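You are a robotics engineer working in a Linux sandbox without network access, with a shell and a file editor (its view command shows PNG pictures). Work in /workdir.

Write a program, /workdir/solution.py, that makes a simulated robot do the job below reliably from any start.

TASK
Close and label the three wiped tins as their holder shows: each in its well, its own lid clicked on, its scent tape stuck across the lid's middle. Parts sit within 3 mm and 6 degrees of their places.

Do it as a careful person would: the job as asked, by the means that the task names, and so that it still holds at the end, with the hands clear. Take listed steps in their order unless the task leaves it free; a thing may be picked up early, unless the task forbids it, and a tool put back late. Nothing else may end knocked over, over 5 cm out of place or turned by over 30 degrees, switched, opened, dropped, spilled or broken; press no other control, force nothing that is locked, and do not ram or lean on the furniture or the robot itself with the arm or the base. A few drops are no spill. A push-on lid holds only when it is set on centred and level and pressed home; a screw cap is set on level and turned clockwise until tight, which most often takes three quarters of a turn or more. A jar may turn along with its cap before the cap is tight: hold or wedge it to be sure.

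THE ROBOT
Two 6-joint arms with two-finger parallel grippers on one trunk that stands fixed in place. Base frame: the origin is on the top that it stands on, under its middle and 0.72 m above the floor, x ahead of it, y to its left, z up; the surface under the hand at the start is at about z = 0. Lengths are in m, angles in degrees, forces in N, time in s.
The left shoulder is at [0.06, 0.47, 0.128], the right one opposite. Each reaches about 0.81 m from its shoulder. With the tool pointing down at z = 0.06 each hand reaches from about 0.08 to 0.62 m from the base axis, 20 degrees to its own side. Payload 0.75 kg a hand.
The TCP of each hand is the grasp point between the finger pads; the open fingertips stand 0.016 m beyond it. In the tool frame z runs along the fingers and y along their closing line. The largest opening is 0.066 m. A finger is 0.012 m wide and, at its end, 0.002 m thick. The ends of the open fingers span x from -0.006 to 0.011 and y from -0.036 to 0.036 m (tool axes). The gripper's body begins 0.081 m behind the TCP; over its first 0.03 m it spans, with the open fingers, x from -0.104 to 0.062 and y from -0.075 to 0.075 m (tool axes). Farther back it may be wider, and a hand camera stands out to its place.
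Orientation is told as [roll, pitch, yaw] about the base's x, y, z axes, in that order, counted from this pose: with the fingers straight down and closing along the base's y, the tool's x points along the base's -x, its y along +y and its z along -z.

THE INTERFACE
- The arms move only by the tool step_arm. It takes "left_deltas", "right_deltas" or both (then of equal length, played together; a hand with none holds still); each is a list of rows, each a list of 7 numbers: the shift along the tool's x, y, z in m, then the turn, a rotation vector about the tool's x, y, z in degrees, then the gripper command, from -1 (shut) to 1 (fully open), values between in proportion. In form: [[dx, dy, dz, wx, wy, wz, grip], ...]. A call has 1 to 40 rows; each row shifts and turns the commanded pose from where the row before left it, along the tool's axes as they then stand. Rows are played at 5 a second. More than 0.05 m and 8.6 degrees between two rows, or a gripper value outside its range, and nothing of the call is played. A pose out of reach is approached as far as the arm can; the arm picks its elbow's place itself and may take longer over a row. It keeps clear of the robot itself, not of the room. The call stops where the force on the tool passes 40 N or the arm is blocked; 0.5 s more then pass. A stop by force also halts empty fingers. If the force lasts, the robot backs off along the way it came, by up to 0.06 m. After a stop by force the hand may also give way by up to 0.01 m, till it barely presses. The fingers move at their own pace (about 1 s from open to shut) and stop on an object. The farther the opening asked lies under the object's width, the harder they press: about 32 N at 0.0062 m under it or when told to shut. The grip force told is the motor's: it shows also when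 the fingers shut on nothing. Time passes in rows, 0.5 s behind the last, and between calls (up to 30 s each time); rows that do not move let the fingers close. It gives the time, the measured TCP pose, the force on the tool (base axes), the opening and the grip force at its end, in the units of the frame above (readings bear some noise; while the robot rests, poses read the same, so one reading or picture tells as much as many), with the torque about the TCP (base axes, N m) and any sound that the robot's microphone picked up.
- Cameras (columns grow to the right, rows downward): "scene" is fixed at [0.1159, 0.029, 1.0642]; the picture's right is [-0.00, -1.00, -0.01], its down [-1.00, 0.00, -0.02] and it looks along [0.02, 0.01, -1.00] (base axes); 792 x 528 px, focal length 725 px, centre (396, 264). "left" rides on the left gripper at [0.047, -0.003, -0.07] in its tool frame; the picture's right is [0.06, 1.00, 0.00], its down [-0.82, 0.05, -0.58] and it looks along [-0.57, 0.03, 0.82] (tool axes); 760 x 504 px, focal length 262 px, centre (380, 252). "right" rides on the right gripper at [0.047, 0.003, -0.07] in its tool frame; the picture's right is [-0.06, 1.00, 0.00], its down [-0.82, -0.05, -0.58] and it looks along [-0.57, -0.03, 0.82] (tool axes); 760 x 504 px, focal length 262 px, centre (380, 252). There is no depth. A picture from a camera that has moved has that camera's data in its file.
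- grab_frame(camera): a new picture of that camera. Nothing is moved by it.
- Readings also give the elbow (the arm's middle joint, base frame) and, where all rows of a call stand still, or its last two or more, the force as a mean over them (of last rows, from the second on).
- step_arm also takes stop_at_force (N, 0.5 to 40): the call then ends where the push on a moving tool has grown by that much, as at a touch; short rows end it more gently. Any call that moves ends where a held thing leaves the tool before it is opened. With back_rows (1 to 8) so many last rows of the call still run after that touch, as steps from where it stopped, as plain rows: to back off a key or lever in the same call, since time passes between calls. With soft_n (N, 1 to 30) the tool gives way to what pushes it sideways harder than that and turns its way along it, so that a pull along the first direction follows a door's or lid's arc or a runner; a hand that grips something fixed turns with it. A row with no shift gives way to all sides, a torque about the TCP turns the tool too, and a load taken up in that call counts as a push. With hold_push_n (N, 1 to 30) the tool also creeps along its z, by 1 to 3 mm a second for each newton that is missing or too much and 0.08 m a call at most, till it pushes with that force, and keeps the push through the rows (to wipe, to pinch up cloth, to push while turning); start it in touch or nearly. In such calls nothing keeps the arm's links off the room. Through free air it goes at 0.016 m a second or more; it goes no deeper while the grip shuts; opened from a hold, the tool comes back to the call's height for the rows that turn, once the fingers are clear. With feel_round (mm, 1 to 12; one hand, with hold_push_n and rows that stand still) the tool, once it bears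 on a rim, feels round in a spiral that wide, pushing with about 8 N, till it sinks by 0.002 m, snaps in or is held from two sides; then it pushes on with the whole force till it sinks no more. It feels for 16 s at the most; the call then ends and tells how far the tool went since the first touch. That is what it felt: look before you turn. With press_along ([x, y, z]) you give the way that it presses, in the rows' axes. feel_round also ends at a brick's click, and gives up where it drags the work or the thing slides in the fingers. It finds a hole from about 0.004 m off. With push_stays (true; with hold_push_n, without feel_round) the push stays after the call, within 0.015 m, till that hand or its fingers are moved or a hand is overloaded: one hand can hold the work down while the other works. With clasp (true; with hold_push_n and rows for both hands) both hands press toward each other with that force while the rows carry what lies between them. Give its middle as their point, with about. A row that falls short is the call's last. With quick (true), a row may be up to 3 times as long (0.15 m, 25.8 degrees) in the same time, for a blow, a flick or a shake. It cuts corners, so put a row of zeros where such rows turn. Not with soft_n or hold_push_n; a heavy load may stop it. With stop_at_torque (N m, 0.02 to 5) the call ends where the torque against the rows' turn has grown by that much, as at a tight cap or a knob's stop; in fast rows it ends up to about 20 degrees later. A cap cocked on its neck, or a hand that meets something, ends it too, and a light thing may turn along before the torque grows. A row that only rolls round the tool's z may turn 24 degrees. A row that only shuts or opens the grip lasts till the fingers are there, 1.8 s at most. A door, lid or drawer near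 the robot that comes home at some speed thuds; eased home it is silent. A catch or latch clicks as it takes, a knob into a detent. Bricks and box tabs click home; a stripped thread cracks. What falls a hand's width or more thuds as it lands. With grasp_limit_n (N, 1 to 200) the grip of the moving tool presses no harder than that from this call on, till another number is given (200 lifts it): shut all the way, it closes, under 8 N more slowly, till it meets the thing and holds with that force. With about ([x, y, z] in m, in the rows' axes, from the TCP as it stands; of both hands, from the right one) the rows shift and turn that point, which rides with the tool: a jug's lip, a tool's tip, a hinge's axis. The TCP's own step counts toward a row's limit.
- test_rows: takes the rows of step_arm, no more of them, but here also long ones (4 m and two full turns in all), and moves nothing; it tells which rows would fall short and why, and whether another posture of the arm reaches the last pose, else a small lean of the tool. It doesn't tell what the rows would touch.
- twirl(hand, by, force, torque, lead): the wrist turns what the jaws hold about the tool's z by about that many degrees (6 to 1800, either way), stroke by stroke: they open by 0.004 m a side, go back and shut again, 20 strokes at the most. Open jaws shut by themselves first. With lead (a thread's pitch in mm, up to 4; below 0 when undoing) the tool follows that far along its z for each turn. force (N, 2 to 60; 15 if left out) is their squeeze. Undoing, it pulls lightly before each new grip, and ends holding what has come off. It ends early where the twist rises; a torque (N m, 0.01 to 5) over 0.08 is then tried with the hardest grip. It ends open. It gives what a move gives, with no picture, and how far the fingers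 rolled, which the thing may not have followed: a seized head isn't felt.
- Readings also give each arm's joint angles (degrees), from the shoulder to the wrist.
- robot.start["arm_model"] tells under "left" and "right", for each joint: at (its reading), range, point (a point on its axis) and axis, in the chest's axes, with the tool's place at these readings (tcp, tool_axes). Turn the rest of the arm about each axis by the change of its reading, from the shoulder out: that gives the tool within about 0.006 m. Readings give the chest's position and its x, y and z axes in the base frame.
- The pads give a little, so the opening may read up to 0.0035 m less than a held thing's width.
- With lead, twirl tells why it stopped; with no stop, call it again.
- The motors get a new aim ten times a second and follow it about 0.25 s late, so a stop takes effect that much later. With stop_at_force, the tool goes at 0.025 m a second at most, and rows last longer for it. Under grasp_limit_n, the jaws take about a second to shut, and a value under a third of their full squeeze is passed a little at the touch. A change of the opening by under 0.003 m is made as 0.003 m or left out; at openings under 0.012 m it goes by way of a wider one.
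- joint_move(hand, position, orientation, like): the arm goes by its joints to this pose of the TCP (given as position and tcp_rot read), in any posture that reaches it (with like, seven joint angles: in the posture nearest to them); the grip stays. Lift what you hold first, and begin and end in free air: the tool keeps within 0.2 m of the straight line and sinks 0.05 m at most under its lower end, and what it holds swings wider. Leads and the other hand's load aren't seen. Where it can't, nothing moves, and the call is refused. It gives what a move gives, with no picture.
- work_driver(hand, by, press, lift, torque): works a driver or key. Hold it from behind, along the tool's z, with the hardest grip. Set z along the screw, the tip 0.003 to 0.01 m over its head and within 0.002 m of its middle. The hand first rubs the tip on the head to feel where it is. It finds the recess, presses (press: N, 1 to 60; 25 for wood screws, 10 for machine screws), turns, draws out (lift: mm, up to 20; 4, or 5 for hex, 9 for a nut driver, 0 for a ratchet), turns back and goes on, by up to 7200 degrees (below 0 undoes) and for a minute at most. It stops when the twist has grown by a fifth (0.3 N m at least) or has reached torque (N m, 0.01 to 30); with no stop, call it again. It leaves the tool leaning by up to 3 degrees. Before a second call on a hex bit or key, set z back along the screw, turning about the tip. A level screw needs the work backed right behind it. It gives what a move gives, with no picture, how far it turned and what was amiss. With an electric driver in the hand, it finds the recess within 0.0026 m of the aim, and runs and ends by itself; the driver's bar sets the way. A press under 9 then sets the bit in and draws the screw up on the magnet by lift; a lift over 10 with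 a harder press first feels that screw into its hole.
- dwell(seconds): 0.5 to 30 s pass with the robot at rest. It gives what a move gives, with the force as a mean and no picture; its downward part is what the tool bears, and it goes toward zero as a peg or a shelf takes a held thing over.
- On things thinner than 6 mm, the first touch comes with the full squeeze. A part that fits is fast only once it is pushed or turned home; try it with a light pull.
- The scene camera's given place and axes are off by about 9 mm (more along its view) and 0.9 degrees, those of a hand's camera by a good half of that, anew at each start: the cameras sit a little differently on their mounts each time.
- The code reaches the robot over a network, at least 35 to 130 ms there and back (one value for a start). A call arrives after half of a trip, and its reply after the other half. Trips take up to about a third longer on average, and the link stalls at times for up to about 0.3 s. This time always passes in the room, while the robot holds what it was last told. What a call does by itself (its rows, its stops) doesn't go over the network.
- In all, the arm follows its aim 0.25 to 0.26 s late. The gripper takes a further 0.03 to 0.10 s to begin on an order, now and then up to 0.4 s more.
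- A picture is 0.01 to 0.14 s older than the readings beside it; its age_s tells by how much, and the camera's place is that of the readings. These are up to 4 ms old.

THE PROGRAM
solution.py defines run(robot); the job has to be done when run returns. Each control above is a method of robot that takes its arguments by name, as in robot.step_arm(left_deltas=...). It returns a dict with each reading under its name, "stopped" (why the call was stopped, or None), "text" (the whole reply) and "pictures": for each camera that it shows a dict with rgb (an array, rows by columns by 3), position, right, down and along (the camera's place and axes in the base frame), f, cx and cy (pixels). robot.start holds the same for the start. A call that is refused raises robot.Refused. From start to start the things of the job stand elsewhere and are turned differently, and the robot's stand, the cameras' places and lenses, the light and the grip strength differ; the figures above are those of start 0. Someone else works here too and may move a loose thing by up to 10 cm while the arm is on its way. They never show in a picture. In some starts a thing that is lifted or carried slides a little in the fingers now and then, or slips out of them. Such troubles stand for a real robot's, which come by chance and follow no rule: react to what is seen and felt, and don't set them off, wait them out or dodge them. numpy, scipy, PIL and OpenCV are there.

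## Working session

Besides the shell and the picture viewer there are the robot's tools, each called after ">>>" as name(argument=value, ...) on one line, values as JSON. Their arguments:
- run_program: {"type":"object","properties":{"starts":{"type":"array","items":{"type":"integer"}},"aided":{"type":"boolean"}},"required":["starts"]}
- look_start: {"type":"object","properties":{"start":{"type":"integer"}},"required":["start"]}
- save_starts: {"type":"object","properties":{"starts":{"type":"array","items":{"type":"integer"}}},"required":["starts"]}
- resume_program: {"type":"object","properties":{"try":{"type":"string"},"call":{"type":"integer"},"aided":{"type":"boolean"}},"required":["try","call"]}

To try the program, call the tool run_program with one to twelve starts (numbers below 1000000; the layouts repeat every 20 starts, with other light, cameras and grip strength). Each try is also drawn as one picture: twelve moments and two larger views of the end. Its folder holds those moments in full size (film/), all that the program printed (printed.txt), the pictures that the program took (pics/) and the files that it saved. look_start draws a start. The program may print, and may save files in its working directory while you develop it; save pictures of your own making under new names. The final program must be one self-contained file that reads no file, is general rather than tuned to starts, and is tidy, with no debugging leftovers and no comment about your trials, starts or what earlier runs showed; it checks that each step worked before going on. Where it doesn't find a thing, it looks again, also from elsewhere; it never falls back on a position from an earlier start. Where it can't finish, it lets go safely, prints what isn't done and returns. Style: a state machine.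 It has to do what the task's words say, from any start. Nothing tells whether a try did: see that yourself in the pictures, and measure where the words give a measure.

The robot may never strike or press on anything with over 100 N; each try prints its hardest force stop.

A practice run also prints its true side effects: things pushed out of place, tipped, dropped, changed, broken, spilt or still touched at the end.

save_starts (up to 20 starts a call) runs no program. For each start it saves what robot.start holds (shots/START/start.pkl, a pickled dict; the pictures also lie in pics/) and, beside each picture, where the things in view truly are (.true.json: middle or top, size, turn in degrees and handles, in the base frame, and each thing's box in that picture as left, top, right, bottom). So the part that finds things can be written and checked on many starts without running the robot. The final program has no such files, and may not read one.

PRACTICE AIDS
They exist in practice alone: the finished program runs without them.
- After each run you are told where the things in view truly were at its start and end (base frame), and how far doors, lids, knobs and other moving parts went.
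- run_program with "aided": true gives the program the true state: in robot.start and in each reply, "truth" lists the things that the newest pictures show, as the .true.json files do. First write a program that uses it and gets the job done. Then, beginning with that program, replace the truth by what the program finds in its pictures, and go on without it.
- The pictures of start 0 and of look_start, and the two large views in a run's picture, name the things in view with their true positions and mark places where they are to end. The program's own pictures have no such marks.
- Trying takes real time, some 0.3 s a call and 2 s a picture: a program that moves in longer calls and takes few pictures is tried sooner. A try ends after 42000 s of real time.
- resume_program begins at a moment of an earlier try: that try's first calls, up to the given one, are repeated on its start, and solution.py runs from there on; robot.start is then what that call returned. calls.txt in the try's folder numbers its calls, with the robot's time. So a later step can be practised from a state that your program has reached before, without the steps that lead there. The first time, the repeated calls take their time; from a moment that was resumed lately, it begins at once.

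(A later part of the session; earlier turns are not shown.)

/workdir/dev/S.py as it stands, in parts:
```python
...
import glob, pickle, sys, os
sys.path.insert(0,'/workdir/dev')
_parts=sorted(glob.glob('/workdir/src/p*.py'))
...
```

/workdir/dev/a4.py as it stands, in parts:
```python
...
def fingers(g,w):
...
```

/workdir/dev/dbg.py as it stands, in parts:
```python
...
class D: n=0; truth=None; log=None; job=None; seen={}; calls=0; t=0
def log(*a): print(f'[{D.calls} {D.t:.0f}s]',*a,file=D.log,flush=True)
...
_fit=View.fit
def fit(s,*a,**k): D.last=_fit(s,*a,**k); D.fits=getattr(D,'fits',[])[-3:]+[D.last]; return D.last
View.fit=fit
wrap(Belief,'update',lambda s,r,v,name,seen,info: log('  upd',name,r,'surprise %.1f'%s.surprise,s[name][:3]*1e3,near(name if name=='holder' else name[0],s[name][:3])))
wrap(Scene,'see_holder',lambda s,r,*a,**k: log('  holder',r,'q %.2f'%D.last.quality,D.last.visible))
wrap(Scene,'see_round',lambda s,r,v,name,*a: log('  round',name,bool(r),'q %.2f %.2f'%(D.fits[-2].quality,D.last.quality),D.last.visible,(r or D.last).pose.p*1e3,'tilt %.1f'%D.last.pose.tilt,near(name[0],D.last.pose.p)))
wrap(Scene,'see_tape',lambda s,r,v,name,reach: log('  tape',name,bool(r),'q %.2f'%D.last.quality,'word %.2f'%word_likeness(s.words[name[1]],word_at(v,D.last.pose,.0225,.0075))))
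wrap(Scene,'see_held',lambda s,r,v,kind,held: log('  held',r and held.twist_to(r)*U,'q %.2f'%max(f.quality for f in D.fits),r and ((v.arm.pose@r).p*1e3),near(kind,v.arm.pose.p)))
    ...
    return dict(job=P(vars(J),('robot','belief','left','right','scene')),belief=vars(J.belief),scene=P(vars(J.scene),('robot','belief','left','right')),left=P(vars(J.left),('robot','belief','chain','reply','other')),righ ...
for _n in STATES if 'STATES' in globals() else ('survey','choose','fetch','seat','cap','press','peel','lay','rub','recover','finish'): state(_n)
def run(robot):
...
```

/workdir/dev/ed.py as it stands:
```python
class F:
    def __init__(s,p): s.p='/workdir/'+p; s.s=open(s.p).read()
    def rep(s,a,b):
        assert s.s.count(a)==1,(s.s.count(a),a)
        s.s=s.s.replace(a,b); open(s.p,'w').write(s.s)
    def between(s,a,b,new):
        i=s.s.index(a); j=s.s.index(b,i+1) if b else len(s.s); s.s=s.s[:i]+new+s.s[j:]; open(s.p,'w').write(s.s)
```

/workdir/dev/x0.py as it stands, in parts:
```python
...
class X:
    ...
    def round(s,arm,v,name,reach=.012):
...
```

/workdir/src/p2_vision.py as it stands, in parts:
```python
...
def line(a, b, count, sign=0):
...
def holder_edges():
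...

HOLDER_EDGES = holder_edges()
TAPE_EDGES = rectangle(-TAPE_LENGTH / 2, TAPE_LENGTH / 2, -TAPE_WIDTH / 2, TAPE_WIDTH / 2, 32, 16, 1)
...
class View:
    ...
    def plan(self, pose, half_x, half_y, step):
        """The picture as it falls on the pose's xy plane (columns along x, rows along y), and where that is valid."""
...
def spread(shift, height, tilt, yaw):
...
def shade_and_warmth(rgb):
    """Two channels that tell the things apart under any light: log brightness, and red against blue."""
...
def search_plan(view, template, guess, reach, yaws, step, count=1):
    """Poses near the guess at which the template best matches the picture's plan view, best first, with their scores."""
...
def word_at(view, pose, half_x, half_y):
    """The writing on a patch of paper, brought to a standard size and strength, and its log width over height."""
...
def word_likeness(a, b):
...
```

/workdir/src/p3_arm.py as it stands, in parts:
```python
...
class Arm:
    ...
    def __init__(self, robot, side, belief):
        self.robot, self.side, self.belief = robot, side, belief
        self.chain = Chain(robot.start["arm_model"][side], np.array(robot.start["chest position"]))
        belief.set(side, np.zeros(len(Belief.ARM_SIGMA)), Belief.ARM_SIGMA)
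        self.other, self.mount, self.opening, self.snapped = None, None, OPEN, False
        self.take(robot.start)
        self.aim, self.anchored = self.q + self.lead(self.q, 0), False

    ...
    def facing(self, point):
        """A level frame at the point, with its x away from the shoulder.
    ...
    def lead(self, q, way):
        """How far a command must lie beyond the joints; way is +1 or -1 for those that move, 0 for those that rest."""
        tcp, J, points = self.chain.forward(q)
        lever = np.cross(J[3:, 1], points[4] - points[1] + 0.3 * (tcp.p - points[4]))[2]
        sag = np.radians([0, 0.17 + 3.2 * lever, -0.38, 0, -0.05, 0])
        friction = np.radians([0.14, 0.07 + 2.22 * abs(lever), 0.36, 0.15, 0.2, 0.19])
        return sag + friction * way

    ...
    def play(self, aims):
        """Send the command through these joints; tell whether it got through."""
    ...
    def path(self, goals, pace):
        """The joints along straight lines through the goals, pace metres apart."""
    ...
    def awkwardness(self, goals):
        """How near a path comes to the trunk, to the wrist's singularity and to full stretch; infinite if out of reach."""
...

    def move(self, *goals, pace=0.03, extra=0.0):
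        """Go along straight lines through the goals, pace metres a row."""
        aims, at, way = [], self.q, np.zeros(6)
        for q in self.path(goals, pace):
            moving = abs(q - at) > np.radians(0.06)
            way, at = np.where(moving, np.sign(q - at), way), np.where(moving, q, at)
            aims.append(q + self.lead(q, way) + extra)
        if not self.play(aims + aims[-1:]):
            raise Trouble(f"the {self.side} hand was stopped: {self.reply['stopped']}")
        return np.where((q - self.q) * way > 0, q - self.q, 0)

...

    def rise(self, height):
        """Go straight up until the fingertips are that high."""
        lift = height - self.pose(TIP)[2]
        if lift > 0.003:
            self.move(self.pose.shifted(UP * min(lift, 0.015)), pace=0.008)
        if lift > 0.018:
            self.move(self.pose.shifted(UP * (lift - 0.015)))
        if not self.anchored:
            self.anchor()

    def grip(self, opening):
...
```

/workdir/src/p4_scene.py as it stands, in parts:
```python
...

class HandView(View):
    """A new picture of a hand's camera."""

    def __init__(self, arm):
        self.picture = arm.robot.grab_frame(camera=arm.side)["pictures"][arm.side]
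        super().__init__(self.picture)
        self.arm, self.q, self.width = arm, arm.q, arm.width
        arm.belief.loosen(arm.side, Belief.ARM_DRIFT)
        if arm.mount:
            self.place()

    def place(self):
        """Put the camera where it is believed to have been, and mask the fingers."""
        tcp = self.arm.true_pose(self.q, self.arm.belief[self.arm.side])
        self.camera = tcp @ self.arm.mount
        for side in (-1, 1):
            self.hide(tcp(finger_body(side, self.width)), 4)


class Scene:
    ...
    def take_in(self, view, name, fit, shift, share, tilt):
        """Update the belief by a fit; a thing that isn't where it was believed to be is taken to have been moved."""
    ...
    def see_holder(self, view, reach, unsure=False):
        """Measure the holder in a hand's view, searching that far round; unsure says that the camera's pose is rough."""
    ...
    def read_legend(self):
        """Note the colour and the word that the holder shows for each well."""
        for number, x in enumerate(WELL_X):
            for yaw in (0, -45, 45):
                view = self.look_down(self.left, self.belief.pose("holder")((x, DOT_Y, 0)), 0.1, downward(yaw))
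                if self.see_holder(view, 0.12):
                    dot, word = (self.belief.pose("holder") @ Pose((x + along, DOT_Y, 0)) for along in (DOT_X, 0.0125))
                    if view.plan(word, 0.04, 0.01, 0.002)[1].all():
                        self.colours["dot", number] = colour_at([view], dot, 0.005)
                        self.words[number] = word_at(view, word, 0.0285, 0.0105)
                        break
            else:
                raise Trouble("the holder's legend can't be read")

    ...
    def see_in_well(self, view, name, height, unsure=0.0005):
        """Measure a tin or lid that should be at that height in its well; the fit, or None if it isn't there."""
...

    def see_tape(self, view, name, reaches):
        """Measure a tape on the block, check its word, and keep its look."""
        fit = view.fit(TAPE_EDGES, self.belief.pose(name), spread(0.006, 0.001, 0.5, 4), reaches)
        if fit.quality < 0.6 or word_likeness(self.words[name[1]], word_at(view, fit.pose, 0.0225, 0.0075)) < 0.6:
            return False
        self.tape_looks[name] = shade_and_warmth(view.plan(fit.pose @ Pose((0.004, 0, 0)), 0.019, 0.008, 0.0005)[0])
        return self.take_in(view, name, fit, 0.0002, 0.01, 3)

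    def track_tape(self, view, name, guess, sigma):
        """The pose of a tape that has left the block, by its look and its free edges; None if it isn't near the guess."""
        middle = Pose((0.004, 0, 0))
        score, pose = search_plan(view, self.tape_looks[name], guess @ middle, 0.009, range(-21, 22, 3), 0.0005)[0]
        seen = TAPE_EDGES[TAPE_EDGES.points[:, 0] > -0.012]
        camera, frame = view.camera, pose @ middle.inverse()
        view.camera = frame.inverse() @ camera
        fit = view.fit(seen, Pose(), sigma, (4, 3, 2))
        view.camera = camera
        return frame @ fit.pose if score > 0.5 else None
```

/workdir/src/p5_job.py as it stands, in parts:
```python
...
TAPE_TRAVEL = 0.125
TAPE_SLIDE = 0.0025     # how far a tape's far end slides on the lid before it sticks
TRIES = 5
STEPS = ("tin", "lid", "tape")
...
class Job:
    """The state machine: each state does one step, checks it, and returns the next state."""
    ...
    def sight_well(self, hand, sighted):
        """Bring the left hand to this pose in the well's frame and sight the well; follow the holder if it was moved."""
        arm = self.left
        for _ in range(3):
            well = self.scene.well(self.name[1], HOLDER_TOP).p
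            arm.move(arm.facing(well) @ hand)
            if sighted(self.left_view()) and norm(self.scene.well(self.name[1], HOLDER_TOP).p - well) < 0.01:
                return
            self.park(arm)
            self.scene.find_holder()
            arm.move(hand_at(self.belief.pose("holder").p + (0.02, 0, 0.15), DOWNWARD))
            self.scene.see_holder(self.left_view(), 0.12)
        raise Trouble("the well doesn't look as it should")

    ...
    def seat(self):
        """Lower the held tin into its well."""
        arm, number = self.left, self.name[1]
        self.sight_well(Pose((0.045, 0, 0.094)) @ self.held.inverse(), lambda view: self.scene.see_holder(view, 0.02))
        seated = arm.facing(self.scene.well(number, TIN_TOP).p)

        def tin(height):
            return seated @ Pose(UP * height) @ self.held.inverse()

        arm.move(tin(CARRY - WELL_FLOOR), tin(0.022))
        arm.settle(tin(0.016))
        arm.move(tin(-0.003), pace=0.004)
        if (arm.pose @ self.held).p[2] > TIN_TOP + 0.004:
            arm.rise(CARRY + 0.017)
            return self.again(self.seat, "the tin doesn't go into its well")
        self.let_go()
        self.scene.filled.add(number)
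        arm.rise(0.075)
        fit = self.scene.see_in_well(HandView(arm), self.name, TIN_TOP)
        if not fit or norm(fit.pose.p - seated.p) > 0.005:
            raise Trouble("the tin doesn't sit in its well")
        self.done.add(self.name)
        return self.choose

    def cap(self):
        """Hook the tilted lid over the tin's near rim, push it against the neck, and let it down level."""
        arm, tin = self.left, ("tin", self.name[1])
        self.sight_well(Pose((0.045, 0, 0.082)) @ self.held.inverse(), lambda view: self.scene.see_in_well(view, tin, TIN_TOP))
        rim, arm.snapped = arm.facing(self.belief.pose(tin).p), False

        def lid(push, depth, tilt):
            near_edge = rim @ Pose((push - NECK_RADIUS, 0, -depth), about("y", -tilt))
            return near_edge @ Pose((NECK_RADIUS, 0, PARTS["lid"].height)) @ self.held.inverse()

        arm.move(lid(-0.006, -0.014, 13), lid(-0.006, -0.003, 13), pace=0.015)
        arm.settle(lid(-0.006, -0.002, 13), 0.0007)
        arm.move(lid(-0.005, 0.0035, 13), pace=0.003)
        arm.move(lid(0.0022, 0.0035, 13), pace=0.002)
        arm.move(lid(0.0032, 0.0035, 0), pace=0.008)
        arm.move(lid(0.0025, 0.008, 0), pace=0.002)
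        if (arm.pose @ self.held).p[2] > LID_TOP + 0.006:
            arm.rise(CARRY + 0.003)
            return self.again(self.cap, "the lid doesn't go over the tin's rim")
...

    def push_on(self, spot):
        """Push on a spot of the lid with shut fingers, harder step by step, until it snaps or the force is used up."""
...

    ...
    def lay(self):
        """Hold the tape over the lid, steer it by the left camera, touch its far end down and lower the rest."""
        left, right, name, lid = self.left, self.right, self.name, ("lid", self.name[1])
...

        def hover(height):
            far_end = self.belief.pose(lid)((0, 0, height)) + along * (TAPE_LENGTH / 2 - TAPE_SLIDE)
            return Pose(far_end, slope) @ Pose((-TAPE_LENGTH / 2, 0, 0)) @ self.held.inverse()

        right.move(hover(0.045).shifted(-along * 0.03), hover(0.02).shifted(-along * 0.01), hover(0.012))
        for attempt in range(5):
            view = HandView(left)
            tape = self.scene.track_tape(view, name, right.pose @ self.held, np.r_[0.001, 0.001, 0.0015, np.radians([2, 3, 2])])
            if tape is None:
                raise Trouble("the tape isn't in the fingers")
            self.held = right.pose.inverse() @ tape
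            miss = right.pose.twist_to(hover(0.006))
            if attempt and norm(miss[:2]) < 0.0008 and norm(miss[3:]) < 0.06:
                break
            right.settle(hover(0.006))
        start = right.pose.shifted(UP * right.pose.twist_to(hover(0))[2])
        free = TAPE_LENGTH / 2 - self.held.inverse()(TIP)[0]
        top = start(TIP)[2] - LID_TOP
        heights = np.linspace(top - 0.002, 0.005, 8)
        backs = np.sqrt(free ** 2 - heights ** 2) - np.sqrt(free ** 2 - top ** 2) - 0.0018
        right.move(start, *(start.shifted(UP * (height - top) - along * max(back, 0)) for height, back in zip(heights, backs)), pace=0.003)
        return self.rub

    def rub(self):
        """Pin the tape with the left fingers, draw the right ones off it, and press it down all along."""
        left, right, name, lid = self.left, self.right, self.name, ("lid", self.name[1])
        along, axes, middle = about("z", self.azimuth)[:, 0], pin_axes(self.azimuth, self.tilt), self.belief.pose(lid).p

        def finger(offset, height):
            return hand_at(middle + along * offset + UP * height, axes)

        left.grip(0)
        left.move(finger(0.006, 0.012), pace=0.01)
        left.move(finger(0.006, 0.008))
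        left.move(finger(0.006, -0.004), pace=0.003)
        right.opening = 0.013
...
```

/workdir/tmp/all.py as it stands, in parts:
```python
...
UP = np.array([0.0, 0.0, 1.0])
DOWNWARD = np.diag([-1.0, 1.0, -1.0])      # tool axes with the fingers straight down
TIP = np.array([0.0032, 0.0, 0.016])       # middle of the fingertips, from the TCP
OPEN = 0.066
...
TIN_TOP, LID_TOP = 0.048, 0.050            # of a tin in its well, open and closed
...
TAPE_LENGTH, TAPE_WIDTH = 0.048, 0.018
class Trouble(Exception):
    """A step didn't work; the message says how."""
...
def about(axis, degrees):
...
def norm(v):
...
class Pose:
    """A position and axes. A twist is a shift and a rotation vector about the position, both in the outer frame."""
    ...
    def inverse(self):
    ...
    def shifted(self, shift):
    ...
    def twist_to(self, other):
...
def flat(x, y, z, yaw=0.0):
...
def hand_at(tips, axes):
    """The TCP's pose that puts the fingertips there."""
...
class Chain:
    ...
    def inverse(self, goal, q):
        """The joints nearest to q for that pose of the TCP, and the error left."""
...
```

```bash
cd /workdir && cat > /tmp/ed2.py <<'EOF'
import sys; sys.path.insert(0,'/workdir/dev')
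from ed import F
v=F('src/p2_vision.py')
v.rep('''HOLDER_EDGES = holder_edges()''','''def bent_tape(slope, height):
    """Side view of a tape that is held by one third and rests on its far end: its ends and creases, from the held end on.

    The held third has this slope and ends at this height; the origin is where the tape's middle will lie.
    """
    angles = np.radians(slope - np.outer(np.linspace(0, slope, 200), [0, 1, 1.53])).clip(0)
    angles = angles[np.argmin(abs(np.sin(angles[:, 1:]).sum(1) * TAPE_LENGTH / 3 - height))]
    steps = np.c_[-np.cos(angles), 0 * angles, np.sin(angles)] * TAPE_LENGTH / 3
    return np.cumsum(np.vstack([(TAPE_LENGTH / 2, 0, 0), steps[::-1]]), 0)[::-1]


def bent_tape_edges(profile):
    side = np.array([0, TAPE_WIDTH / 2, 0])
    edges = line(profile[3] - side, profile[3] + side, 20, 1)
    for a, b in (profile[1:3], profile[2:4]):
        edges += line(a - side, b - side, 14, 1) + line(b + side, a + side, 14, 1)
    return edges


HOLDER_EDGES = holder_edges()''')
a=F('src/p3_arm.py')
a.rep('''        self.other, self.mount, self.opening, self.snapped = None, None, OPEN, False
''','''        self.other, self.mount, self.opening, self.snapped = None, None, OPEN, False
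        self.more_sag, self.more_friction = np.zeros(6), np.zeros(6)
''')
a.rep("        return sag + friction * way","        return sag + self.more_sag + (friction + self.more_friction) * way")
a.between('    def move(self','    def rise(','''    def move(self, *goals, pace=0.03, learn=False):
        """Go along straight lines through the goals, pace metres a row; in free air, learn from what the joints miss."""
        aims, at, way = [], self.q, np.zeros(6)
        for q in self.path(goals, pace):
            moving = abs(q - at) > np.radians(0.06)
            way, at = np.where(moving, np.sign(q - at), way), np.where(moving, q, at)
            aims.append(q + self.lead(q, way))
        if not self.play(aims + aims[-1:]):
            raise Trouble(f"the {self.side} hand was stopped: {self.reply['stopped']}")
        if learn:
            miss = (q - self.q) * abs(way)
            self.more_sag = np.clip(self.more_sag + 0.35 * miss, -0.012, 0.012)
            self.more_friction = np.clip(self.more_friction + 0.12 * miss * way, -0.002, 0.006)

    def settle(self, goal, within=0.0006):
        """Correct the hand's place until it is within so many metres of the goal."""
        for _ in range(6):
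            miss = self.pose.twist_to(goal)
            if norm(miss[:3]) < within and norm(miss[3:]) < 20 * within:
                return
            self.move(goal, pace=0.015, learn=True)
        if norm(self.pose.p - goal.p) > 0.004:
            self.more_sag, self.more_friction, self.anchored = np.zeros(6), np.zeros(6), False
            raise Trouble(f"something keeps the {self.side} hand from {np.round(goal.p, 3)}")

''')
s=F('src/p4_scene.py')
s.rep('''                self.words[number] = word
''','''                self.words[number] = word
                self.tape_looks["tape", number] = shade_and_warmth(view.plan(fit.pose @ LOOK_MIDDLE, 0.019, 0.008, 0.0005)[0])
''')
s.between('    def see_tape(','    def track_tape','''    def see_tape(self, view, name, reaches):
        """Measure a tape on the block, and check that it looks more like this tape than like the others."""
        fit = view.fit(TAPE_EDGES, self.belief.pose(name), spread(0.006, 0.001, 0.5, 4), reaches)
        likeness = {other: search_plan(view, look, fit.pose @ LOOK_MIDDLE, 0.002, [0], 0.0005)[0][0]
                    for other, look in self.tape_looks.items()}
        return fit.quality > 0.6 and max(likeness, key=likeness.get) == name and self.take_in(view, name, fit, 0.0002, 0.01, 3)

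''')
s.rep('''        middle = Pose((0.004, 0, 0))
        score, pose = search_plan(view, self.tape_looks[name], guess @ middle,''','''        score, pose = search_plan(view, self.tape_looks[name], guess @ LOOK_MIDDLE,''')
s.rep("pose @ middle.inverse()","pose @ LOOK_MIDDLE.inverse()")
s.rep('''class HandView(View):''','''LOOK_MIDDLE = Pose((0.004, 0, 0))      # of the part of a tape that the fingers leave in view


class HandView(View):''')
j=F('src/p5_job.py')
j.rep('''TAPE_SLIDE = 0.0025     # how far a tape's far end slides on the lid before it sticks
''','')
j.rep('''            arm.move(arm.facing(well) @ hand)
''','''            stands = {lean: arm.facing(well) @ Pose(R=about("y", -lean)) @ hand for lean in range(0, 25, 4)}
            arm.move(stands[min(stands, key=lambda lean: arm.awkwardness([stands[lean]]) + 0.02 * lean)])
''')
j.rep('''        arm.move(lid(0.0025, 0.008, 0), pace=0.002)
''','''        arm.move(arm.pose)
        arm.move(Pose(np.r_[arm.pose.p[:2], lid(0, 0.01, 0).p[2]], arm.pose.R), pace=0.002)
''')
j.between('    def push_on(','        arm.rise(0.075)\n        arm.grip(OPEN)','''    def push_on(self, spot, force):
        """Push on a spot of the lid with shut fingers, harder step by step, until it snaps or the fingers slide."""
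        arm = self.left

        def finger(height):
            return arm.facing(np.r_[spot[:2], LID_TOP]) @ hand_at(UP * height, DOWNWARD)

        arm.move(finger(0.016), pace=0.01)
        arm.settle(finger(0.012), 0.001)
        for depth in np.arange(0, 0.03, 0.003):
            q = arm.path([finger(-depth)], 0.05)[-1]
            if not arm.play([q + arm.lead(q, np.sign(q - arm.q) * [0, 1, 0, 0, 0, 0])] * 2) or arm.snapped:
                break
            if arm.reply["left_contact_force"][2] > force or norm((arm.pose(TIP) - spot)[:2]) > 0.007:
                break
        if arm.anchored:
            arm.move(arm.pose, pace=0.01)
        arm.rise(LID_TOP + 0.018)

    def press(self):
        """Press the lid home in its middle; if it has jammed askew, nudge one side after the other."""
        arm, view = self.left, HandView(self.left)
        self.scene.see_holder(view, 0.02)
        if not self.scene.see_in_well(view, self.name, LID_TOP + 0.002, 0.002):
            raise Trouble("the lid doesn't sit on its tin")
        lid = arm.facing(self.belief.pose(self.name).p)
        arm.grip(0)
        for side in (None, (-0.02, 0, 0), (0.012, 0, 0), (-0.002, 0.016, 0), (-0.002, -0.016, 0)):
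            if side and not arm.snapped:
                self.push_on(lid(side), 20)
            if not arm.snapped:
                self.push_on(lid((-0.002, 0, 0)), 34)
''')
j.between('''        def hover(height):''','''    def rub(self):''','''        def hover(height):
            far_end = self.belief.pose(lid)((0, 0, height)) + along * (TAPE_LENGTH / 2 - 0.001)
            return Pose(far_end, slope) @ Pose((-TAPE_LENGTH / 2, 0, 0)) @ self.held.inverse()

        right.move(hover(0.045).shifted(-along * 0.03), hover(0.02).shifted(-along * 0.01), hover(0.013))
        for attempt in range(4):
            view = HandView(left)
            tape = self.scene.track_tape(view, name, right.pose @ self.held, np.r_[0.001, 0.001, 0.0015, np.radians([2, 3, 2])])
            if tape is None:
                raise Trouble("the tape isn't in the fingers")
            self.held = right.pose.inverse() @ tape
            miss = right.pose.twist_to(hover(0.01))
            if attempt and norm(miss[:2]) < 0.0015 and norm(miss[3:]) < 0.06:
                break
            right.settle(hover(0.01), 0.001)
        return self.lower

    def lower(self):
        """Let the tape down with its far end on the lid, and steer that end by the left camera until it sticks."""
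        right, middle = self.right, self.belief.pose(("lid", self.name[1])).p
        crease = Pose((-TAPE_LENGTH / 6, 0, 0))
        for height in (0.021, 0.017, 0.014, 0.011, 0.008, 0.005, -0.001):
            tape = right.pose @ self.held @ crease
            profile = bent_tape(tape.tilt, tape.p[2] - middle[2])
            laid = flat(*tape.p[:2], middle[2], tape.yaw) @ Pose((-profile[1, 0], 0, 0))
            if 0 < height < 0.02:
                fit = HandView(self.left).fit(bent_tape_edges(profile), laid, spread(0.002, 0.0003, 0.3, 3), (6, 4, 3, 2))
                if fit.quality > 0.5:
                    tape, laid = fit.pose @ laid.inverse() @ tape, fit.pose
                    self.held = right.pose.inverse() @ tape @ crease.inverse()
            goal = flat(*middle, laid.yaw)((bent_tape(tape.tilt, height)[1, 0], 0, height))
            right.move(right.pose.shifted(goal - tape.p), pace=0.003, learn=height > 0)
        return self.rub

''')
j.rep('''"""Hold the tape over the lid, steer it by the left camera, touch its far end down and lower the rest."""''','''"""Hold the tape over the lid, and see by the left camera how it sits in the fingers."""''')
d=F('dev/dbg.py')
d.rep("'word %.2f'%word_likeness(s.words[name[1]],word_at(v,D.last.pose,.0225,.0075))","[round(search_plan(v,l,D.last.pose@LOOK_MIDDLE,.002,[0],.0005)[0][0],2) for l in s.tape_looks.values()]")
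d.rep("'peel','lay','rub'","'peel','lay','lower','rub'")
d.rep('''def fit(s,*a,**k): D.last=_fit(s,*a,**k); D.fits=getattr(D,'fits',[])[-3:]+[D.last]; return D.last''','''def fit(s,*a,**k):
    D.last=_fit(s,*a,**k); D.fits=getattr(D,'fits',[])[-3:]+[D.last]; fr=sys._getframe(1)
    if fr.f_code.co_name=='lower':
        L=fr.f_locals; R=about('z',D.job.azimuth); log('  bent h %.1f'%((L['tape'].p-L['middle'])[2]*1e3),'guess',(a[1].p-L['middle'])@R*1e3,'seen',(D.last.pose.p-L['middle'])@R*1e3,'yaw %.1f q %.2f'%(D.last.pose.yaw-D.job.azimuth,D.last.quality))
    return D.last''')
EOF
python3 /tmp/ed2.py && cat > dev/e20.py <<'EOF'
import glob
RESUME=sorted(glob.glob('/workdir/runs/030_start17/state*lay*'))[0]
_init=Job.run
def run_(s):
    for i in range(3): s.scene.tape_looks.pop(('tape',i),None) if i else None
    _init(s)
Job.run=run_
EOF
dev/build.sh dev/dbg.py dev/e20.py; sed -n '/def peel/,/return self.lay/p' src/p5_job.py | grep -n "belief.index"
```

```text
7:        if name not in self.belief.index or self.failures[name]:
```

```bash
cd /workdir && ls && ls src dev runs | head -120 && wc -l src/*.py && cat dev/build.sh && cat dev/dbg.py && cat dev/e20.py
```

```text
__pycache__
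dev
pics
runs
shots
solution.py
src
start0
tmp
dev:
R.py
S.py
V.py
a1.py
a2.py
a3.py
a4.py
b1.py
b2.py
b3.py
b4.py
b5.py
b6.py
b7.py
b8.py
b9.py
build.sh
c1.py
c2.py
crop.py
d1.py
d2.py
d3.py
d4.py
dbg.py
e1.py
e10.py
e11.py
e12.py
e13.py
e14.py
e15.py
e16.py
e17.py
e18.py
e19.py
e2.py
e20.py
e3.py
e4.py
e5.py
e6.py
e7.py
e8.py
e9.py
ed.py
f1.py
g1.py
h1.py
k1.py
k2.py
k3.py
k4.py
lib0.py
m1.py
m2.py
m3.py
m4.py
m5.py
m6.py
mont.py
old
show.py
t1.py
vis0.py
x0.py

runs:
002_start1
003_start0
004_start0
004_start3
005_start0
006_start0
007_start0
007_start5
008_start1
008_start17
008_start20
009_start1
009_start20
010_start0
011_start0
012_start0
013_start0
014_start0
015_start0
016_start0
017_start0
018_start0
019_start0
020_start0
021_start0
022_start0
023_start0
024_start0
025_start0
026_start1
026_start10
026_start17
026_start18
027_start17
028_start17
029_start1
030_start1
030_start11
030_start17
030_start18
030_start19
030_start3
031_start17

src:
p1_geom.py
p2_vision.py
p3_arm.py
p4_scene.py
p5_job.py
  138 src/p1_geom.py
  397 src/p2_vision.py
  226 src/p3_arm.py
  251 src/p4_scene.py
  423 src/p5_job.py
 1435 total
#!/bin/sh
# build.sh [experiment files...]
cd /workdir
python3 - "$@" <<'PY'
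import glob,sys
open('solution.py','w').write('\n\n'.join(open(f).read() for f in sorted(glob.glob('src/p*.py'))+sys.argv[1:]))
PY
python3 -m py_compile solution.py
# ---- debugging wrapper (dev only)
import pickle, sys
np.set_printoptions(precision=1,suppress=True,linewidth=200)
U=np.array([1e3,1e3,1e3,57.3,57.3,57.3])
class D: n=0; truth=None; log=None; job=None; seen={}; calls=0; t=0
def log(*a): print(f'[{D.calls} {D.t:.0f}s]',*a,file=D.log,flush=True)
def _things(name):
    T=D.truth or []; T=T['things'] if isinstance(T,dict) else T
    return [t for t in T if t['name']==name]
LABEL={'tin':'wiped tin','lid':'push lid','tape':'scent tape','holder':'tin holder'}
def near(kind,p):
    T=_things(LABEL[kind])
    if not T: return ''
    t=min(T,key=lambda t:norm((np.array(t['centre'])-p)[:2])); return f"T{np.array(t['centre'])*1e3} z{t['foot_top_z']} tilt{t['tilt']} yaw{t['yaw']}"
class Spy:
    def __init__(s,r): s.r=r; s.start=r.start; s.Refused=r.Refused
    def __getattr__(s,k):
        def f(**kw):
            r=getattr(s.r,k)(**kw); D.calls+=1; D.t=r.get('t',D.t)
            if k=='grab_frame': D.truth=r.get('truth')
            ex=[l for l in r['text'].split('\n') if 'heard' in l]
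            if r.get('stopped') or ex: log('!!',k,r.get('stopped'),ex)
            return r
        return f
def wrap(cls,name,show):
    f=getattr(cls,name)
    def g(s,*a,**k):
        r=f(s,*a,**k); show(s,r,*a,**k); return r
    g.__name__=name; setattr(cls,name,g)
def dumpview(v,r,arm):
    fr=sys._getframe(2); names=[]
    while fr:
        if type(fr.f_locals.get('self')).__name__ in ('Job','Scene') and fr.f_code.co_name not in ('run','look_down','g'): names.append(fr.f_code.co_name)
        fr=fr.f_back
    tag='_'.join(names[::-1][:2]); J=D.job
    pic=dict(v.picture); pic['rgb']=cv2.imencode('.png',np.ascontiguousarray(pic['rgb']))[1]
    pickle.dump(dict(pic=pic,cam=vars(v.camera),tool=vars(arm.pose),width=arm.width,truth=D.truth,q=arm.q,side=arm.side,mount=arm.mount and vars(arm.mount),name=J.name,held=J.held and vars(J.held),other=vars(J.right.pose),belief={k:J.belief[k] for k in J.belief.index}),open(f'{D.n:03d}_{tag}.pkl','wb')); log('view',D.n,tag); D.n+=1
wrap(HandView,'__init__',dumpview)
_fit=View.fit
def fit(s,*a,**k):
    D.last=_fit(s,*a,**k); D.fits=getattr(D,'fits',[])[-3:]+[D.last]; fr=sys._getframe(1)
    if fr.f_code.co_name=='lower':
        L=fr.f_locals; R=about('z',D.job.azimuth); log('  bent h %.1f'%((L['tape'].p-L['middle'])[2]*1e3),'guess',(a[1].p-L['middle'])@R*1e3,'seen',(D.last.pose.p-L['middle'])@R*1e3,'yaw %.1f q %.2f'%(D.last.pose.yaw-D.job.azimuth,D.last.quality))
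    return D.last
View.fit=fit
wrap(Belief,'update',lambda s,r,v,name,seen,info: log('  upd',name,r,'surprise %.1f'%s.surprise,s[name][:3]*1e3,near(name if name=='holder' else name[0],s[name][:3])))
wrap(Scene,'see_holder',lambda s,r,*a,**k: log('  holder',r,'q %.2f'%D.last.quality,D.last.visible))
wrap(Scene,'see_round',lambda s,r,v,name,*a: log('  round',name,bool(r),'q %.2f %.2f'%(D.fits[-2].quality,D.last.quality),D.last.visible,(r or D.last).pose.p*1e3,'tilt %.1f'%D.last.pose.tilt,near(name[0],D.last.pose.p)))
wrap(Scene,'see_tape',lambda s,r,v,name,reach: log('  tape',name,bool(r),'q %.2f'%D.last.quality,[round(search_plan(v,l,D.last.pose@LOOK_MIDDLE,.002,[0],.0005)[0][0],2) for l in s.tape_looks.values()]))
wrap(Scene,'see_held',lambda s,r,v,kind,held: log('  held',r and held.twist_to(r)*U,'q %.2f'%max(f.quality for f in D.fits),r and ((v.arm.pose@r).p*1e3),near(kind,v.arm.pose.p)))
wrap(Scene,'track_tape',lambda s,r,v,name,guess,sigma: log('  track',r and np.r_[guess.inverse()(r.p)*1e3,rotvec(guess.R.T@r.R)*57.3],'q %.2f'%D.last.quality,r and (r.p*1e3,round(r.tilt),round(r.yaw)),near('tape',guess.p),'lid',s.belief['lid',name[1]][:3]*1e3,near('lid',guess.p)))
wrap(Scene,'rounds_in',lambda s,r,views,kind,*a: log('  rounds',kind,*[f'\n      {x:.2f} {p.p*1e3} {np.round(c*10)}' for x,p,c in r]))
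wrap(Scene,'read_legend',lambda s,r: log('  dots',[np.round(s.colours['dot',i]*10) for i in range(3)]))
wrap(Scene,'calibrate',lambda s,r,arm: log('  cal',arm.side,np.degrees(s.belief[arm.side][:6]),s.belief[arm.side][6:9]*1e3))
wrap(Job,'laying_plan',lambda s,r,*a: log('  plan',r,'swing',s.swing))
wrap(Arm,'grip',lambda s,r,o: log('  grip',s.side,o,s.width,s.reply[s.side+'_gripper_force'],s.pose(TIP)*1e3))
_play=Arm.play
def play(s,aims):
    r=_play(s,aims); fr=sys._getframe(1)
    if fr.f_code.co_name=='push_on': log('  press %.3f'%fr.f_locals['depth'],s.reply['left_contact_force'],s.pose(TIP)*1e3)
    return r
Arm.play=play
wrap(Job,'grasp_angles',lambda s,r,t: log('  angles',r))
wrap(Job,'again',lambda s,r,st,why: log('AGAIN',why))
D.moves=[]
_move0=Arm.move
def move0(s,*goals,**k):
    q0=s.q; r=_move0(s,*goals,**k); fr=sys._getframe(1)
    D.moves.append((D.calls,s.side,fr.f_code.co_name,fr.f_lineno,q0,s.joints_for(goals[-1],s.q),s.q,s.aim,s.pose.twist_to(goals[-1]))); return r
Arm.move=move0
def state(name):
    f=getattr(Job,name)
    def g(s):
        if name!='choose': log('==',name,s.name); pickle.dump(snapshot(s),open(f'state_{D.calls:04d}_{name}.pkl','wb'))
        try: return f(s)
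        except Trouble as e: log('TROUBLE',name,e); raise
    g.__name__=name; setattr(Job,name,g)
def snapshot(J):
    P=lambda d,skip: {k:(('pose',vars(v)) if isinstance(v,Pose) else v) for k,v in d.items() if k not in skip and not callable(v) or isinstance(v,Pose)}
    return dict(job=P(vars(J),('robot','belief','left','right','scene')),belief=vars(J.belief),scene=P(vars(J.scene),('robot','belief','left','right')),left=P(vars(J.left),('robot','belief','chain','reply','other')),right=P(vars(J.right),('robot','belief','chain','reply','other')),model=J.robot.start['arm_model'],n=D.n,calls=D.calls)
for _n in STATES if 'STATES' in globals() else ('survey','choose','fetch','seat','cap','press','peel','lay','lower','rub','recover','finish'): state(_n)
def run(robot):
    D.log=open('log.txt','w'); R=globals().get('RESUME')
    if R: d=pickle.load(open(R,'rb')); robot.start['arm_model']=d['model']
    D.job=J=Job(Spy(robot))
    if R:
        for o,k in ((J,'job'),(J.belief,'belief'),(J.scene,'scene'),(J.left,'left'),(J.right,'right')): vars(o).update({a:(Pose(**b[1]) if isinstance(b,tuple) and b and b[0]=='pose' else b) for a,b in d[k].items()})
        D.n,D.calls=d['n'],d['calls']; J.survey=getattr(J,R.split('_')[-1][:-4])
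    J.run(); pickle.dump(D.moves,open('moves.pkl','wb')); log('end',sorted(J.done),dict(J.failures))
import glob
RESUME=sorted(glob.glob('/workdir/runs/030_start17/state*lay*'))[0]
_init=Job.run
def run_(s):
    for i in range(3): s.scene.tape_looks.pop(('tape',i),None) if i else None
    _init(s)
Job.run=run_
```

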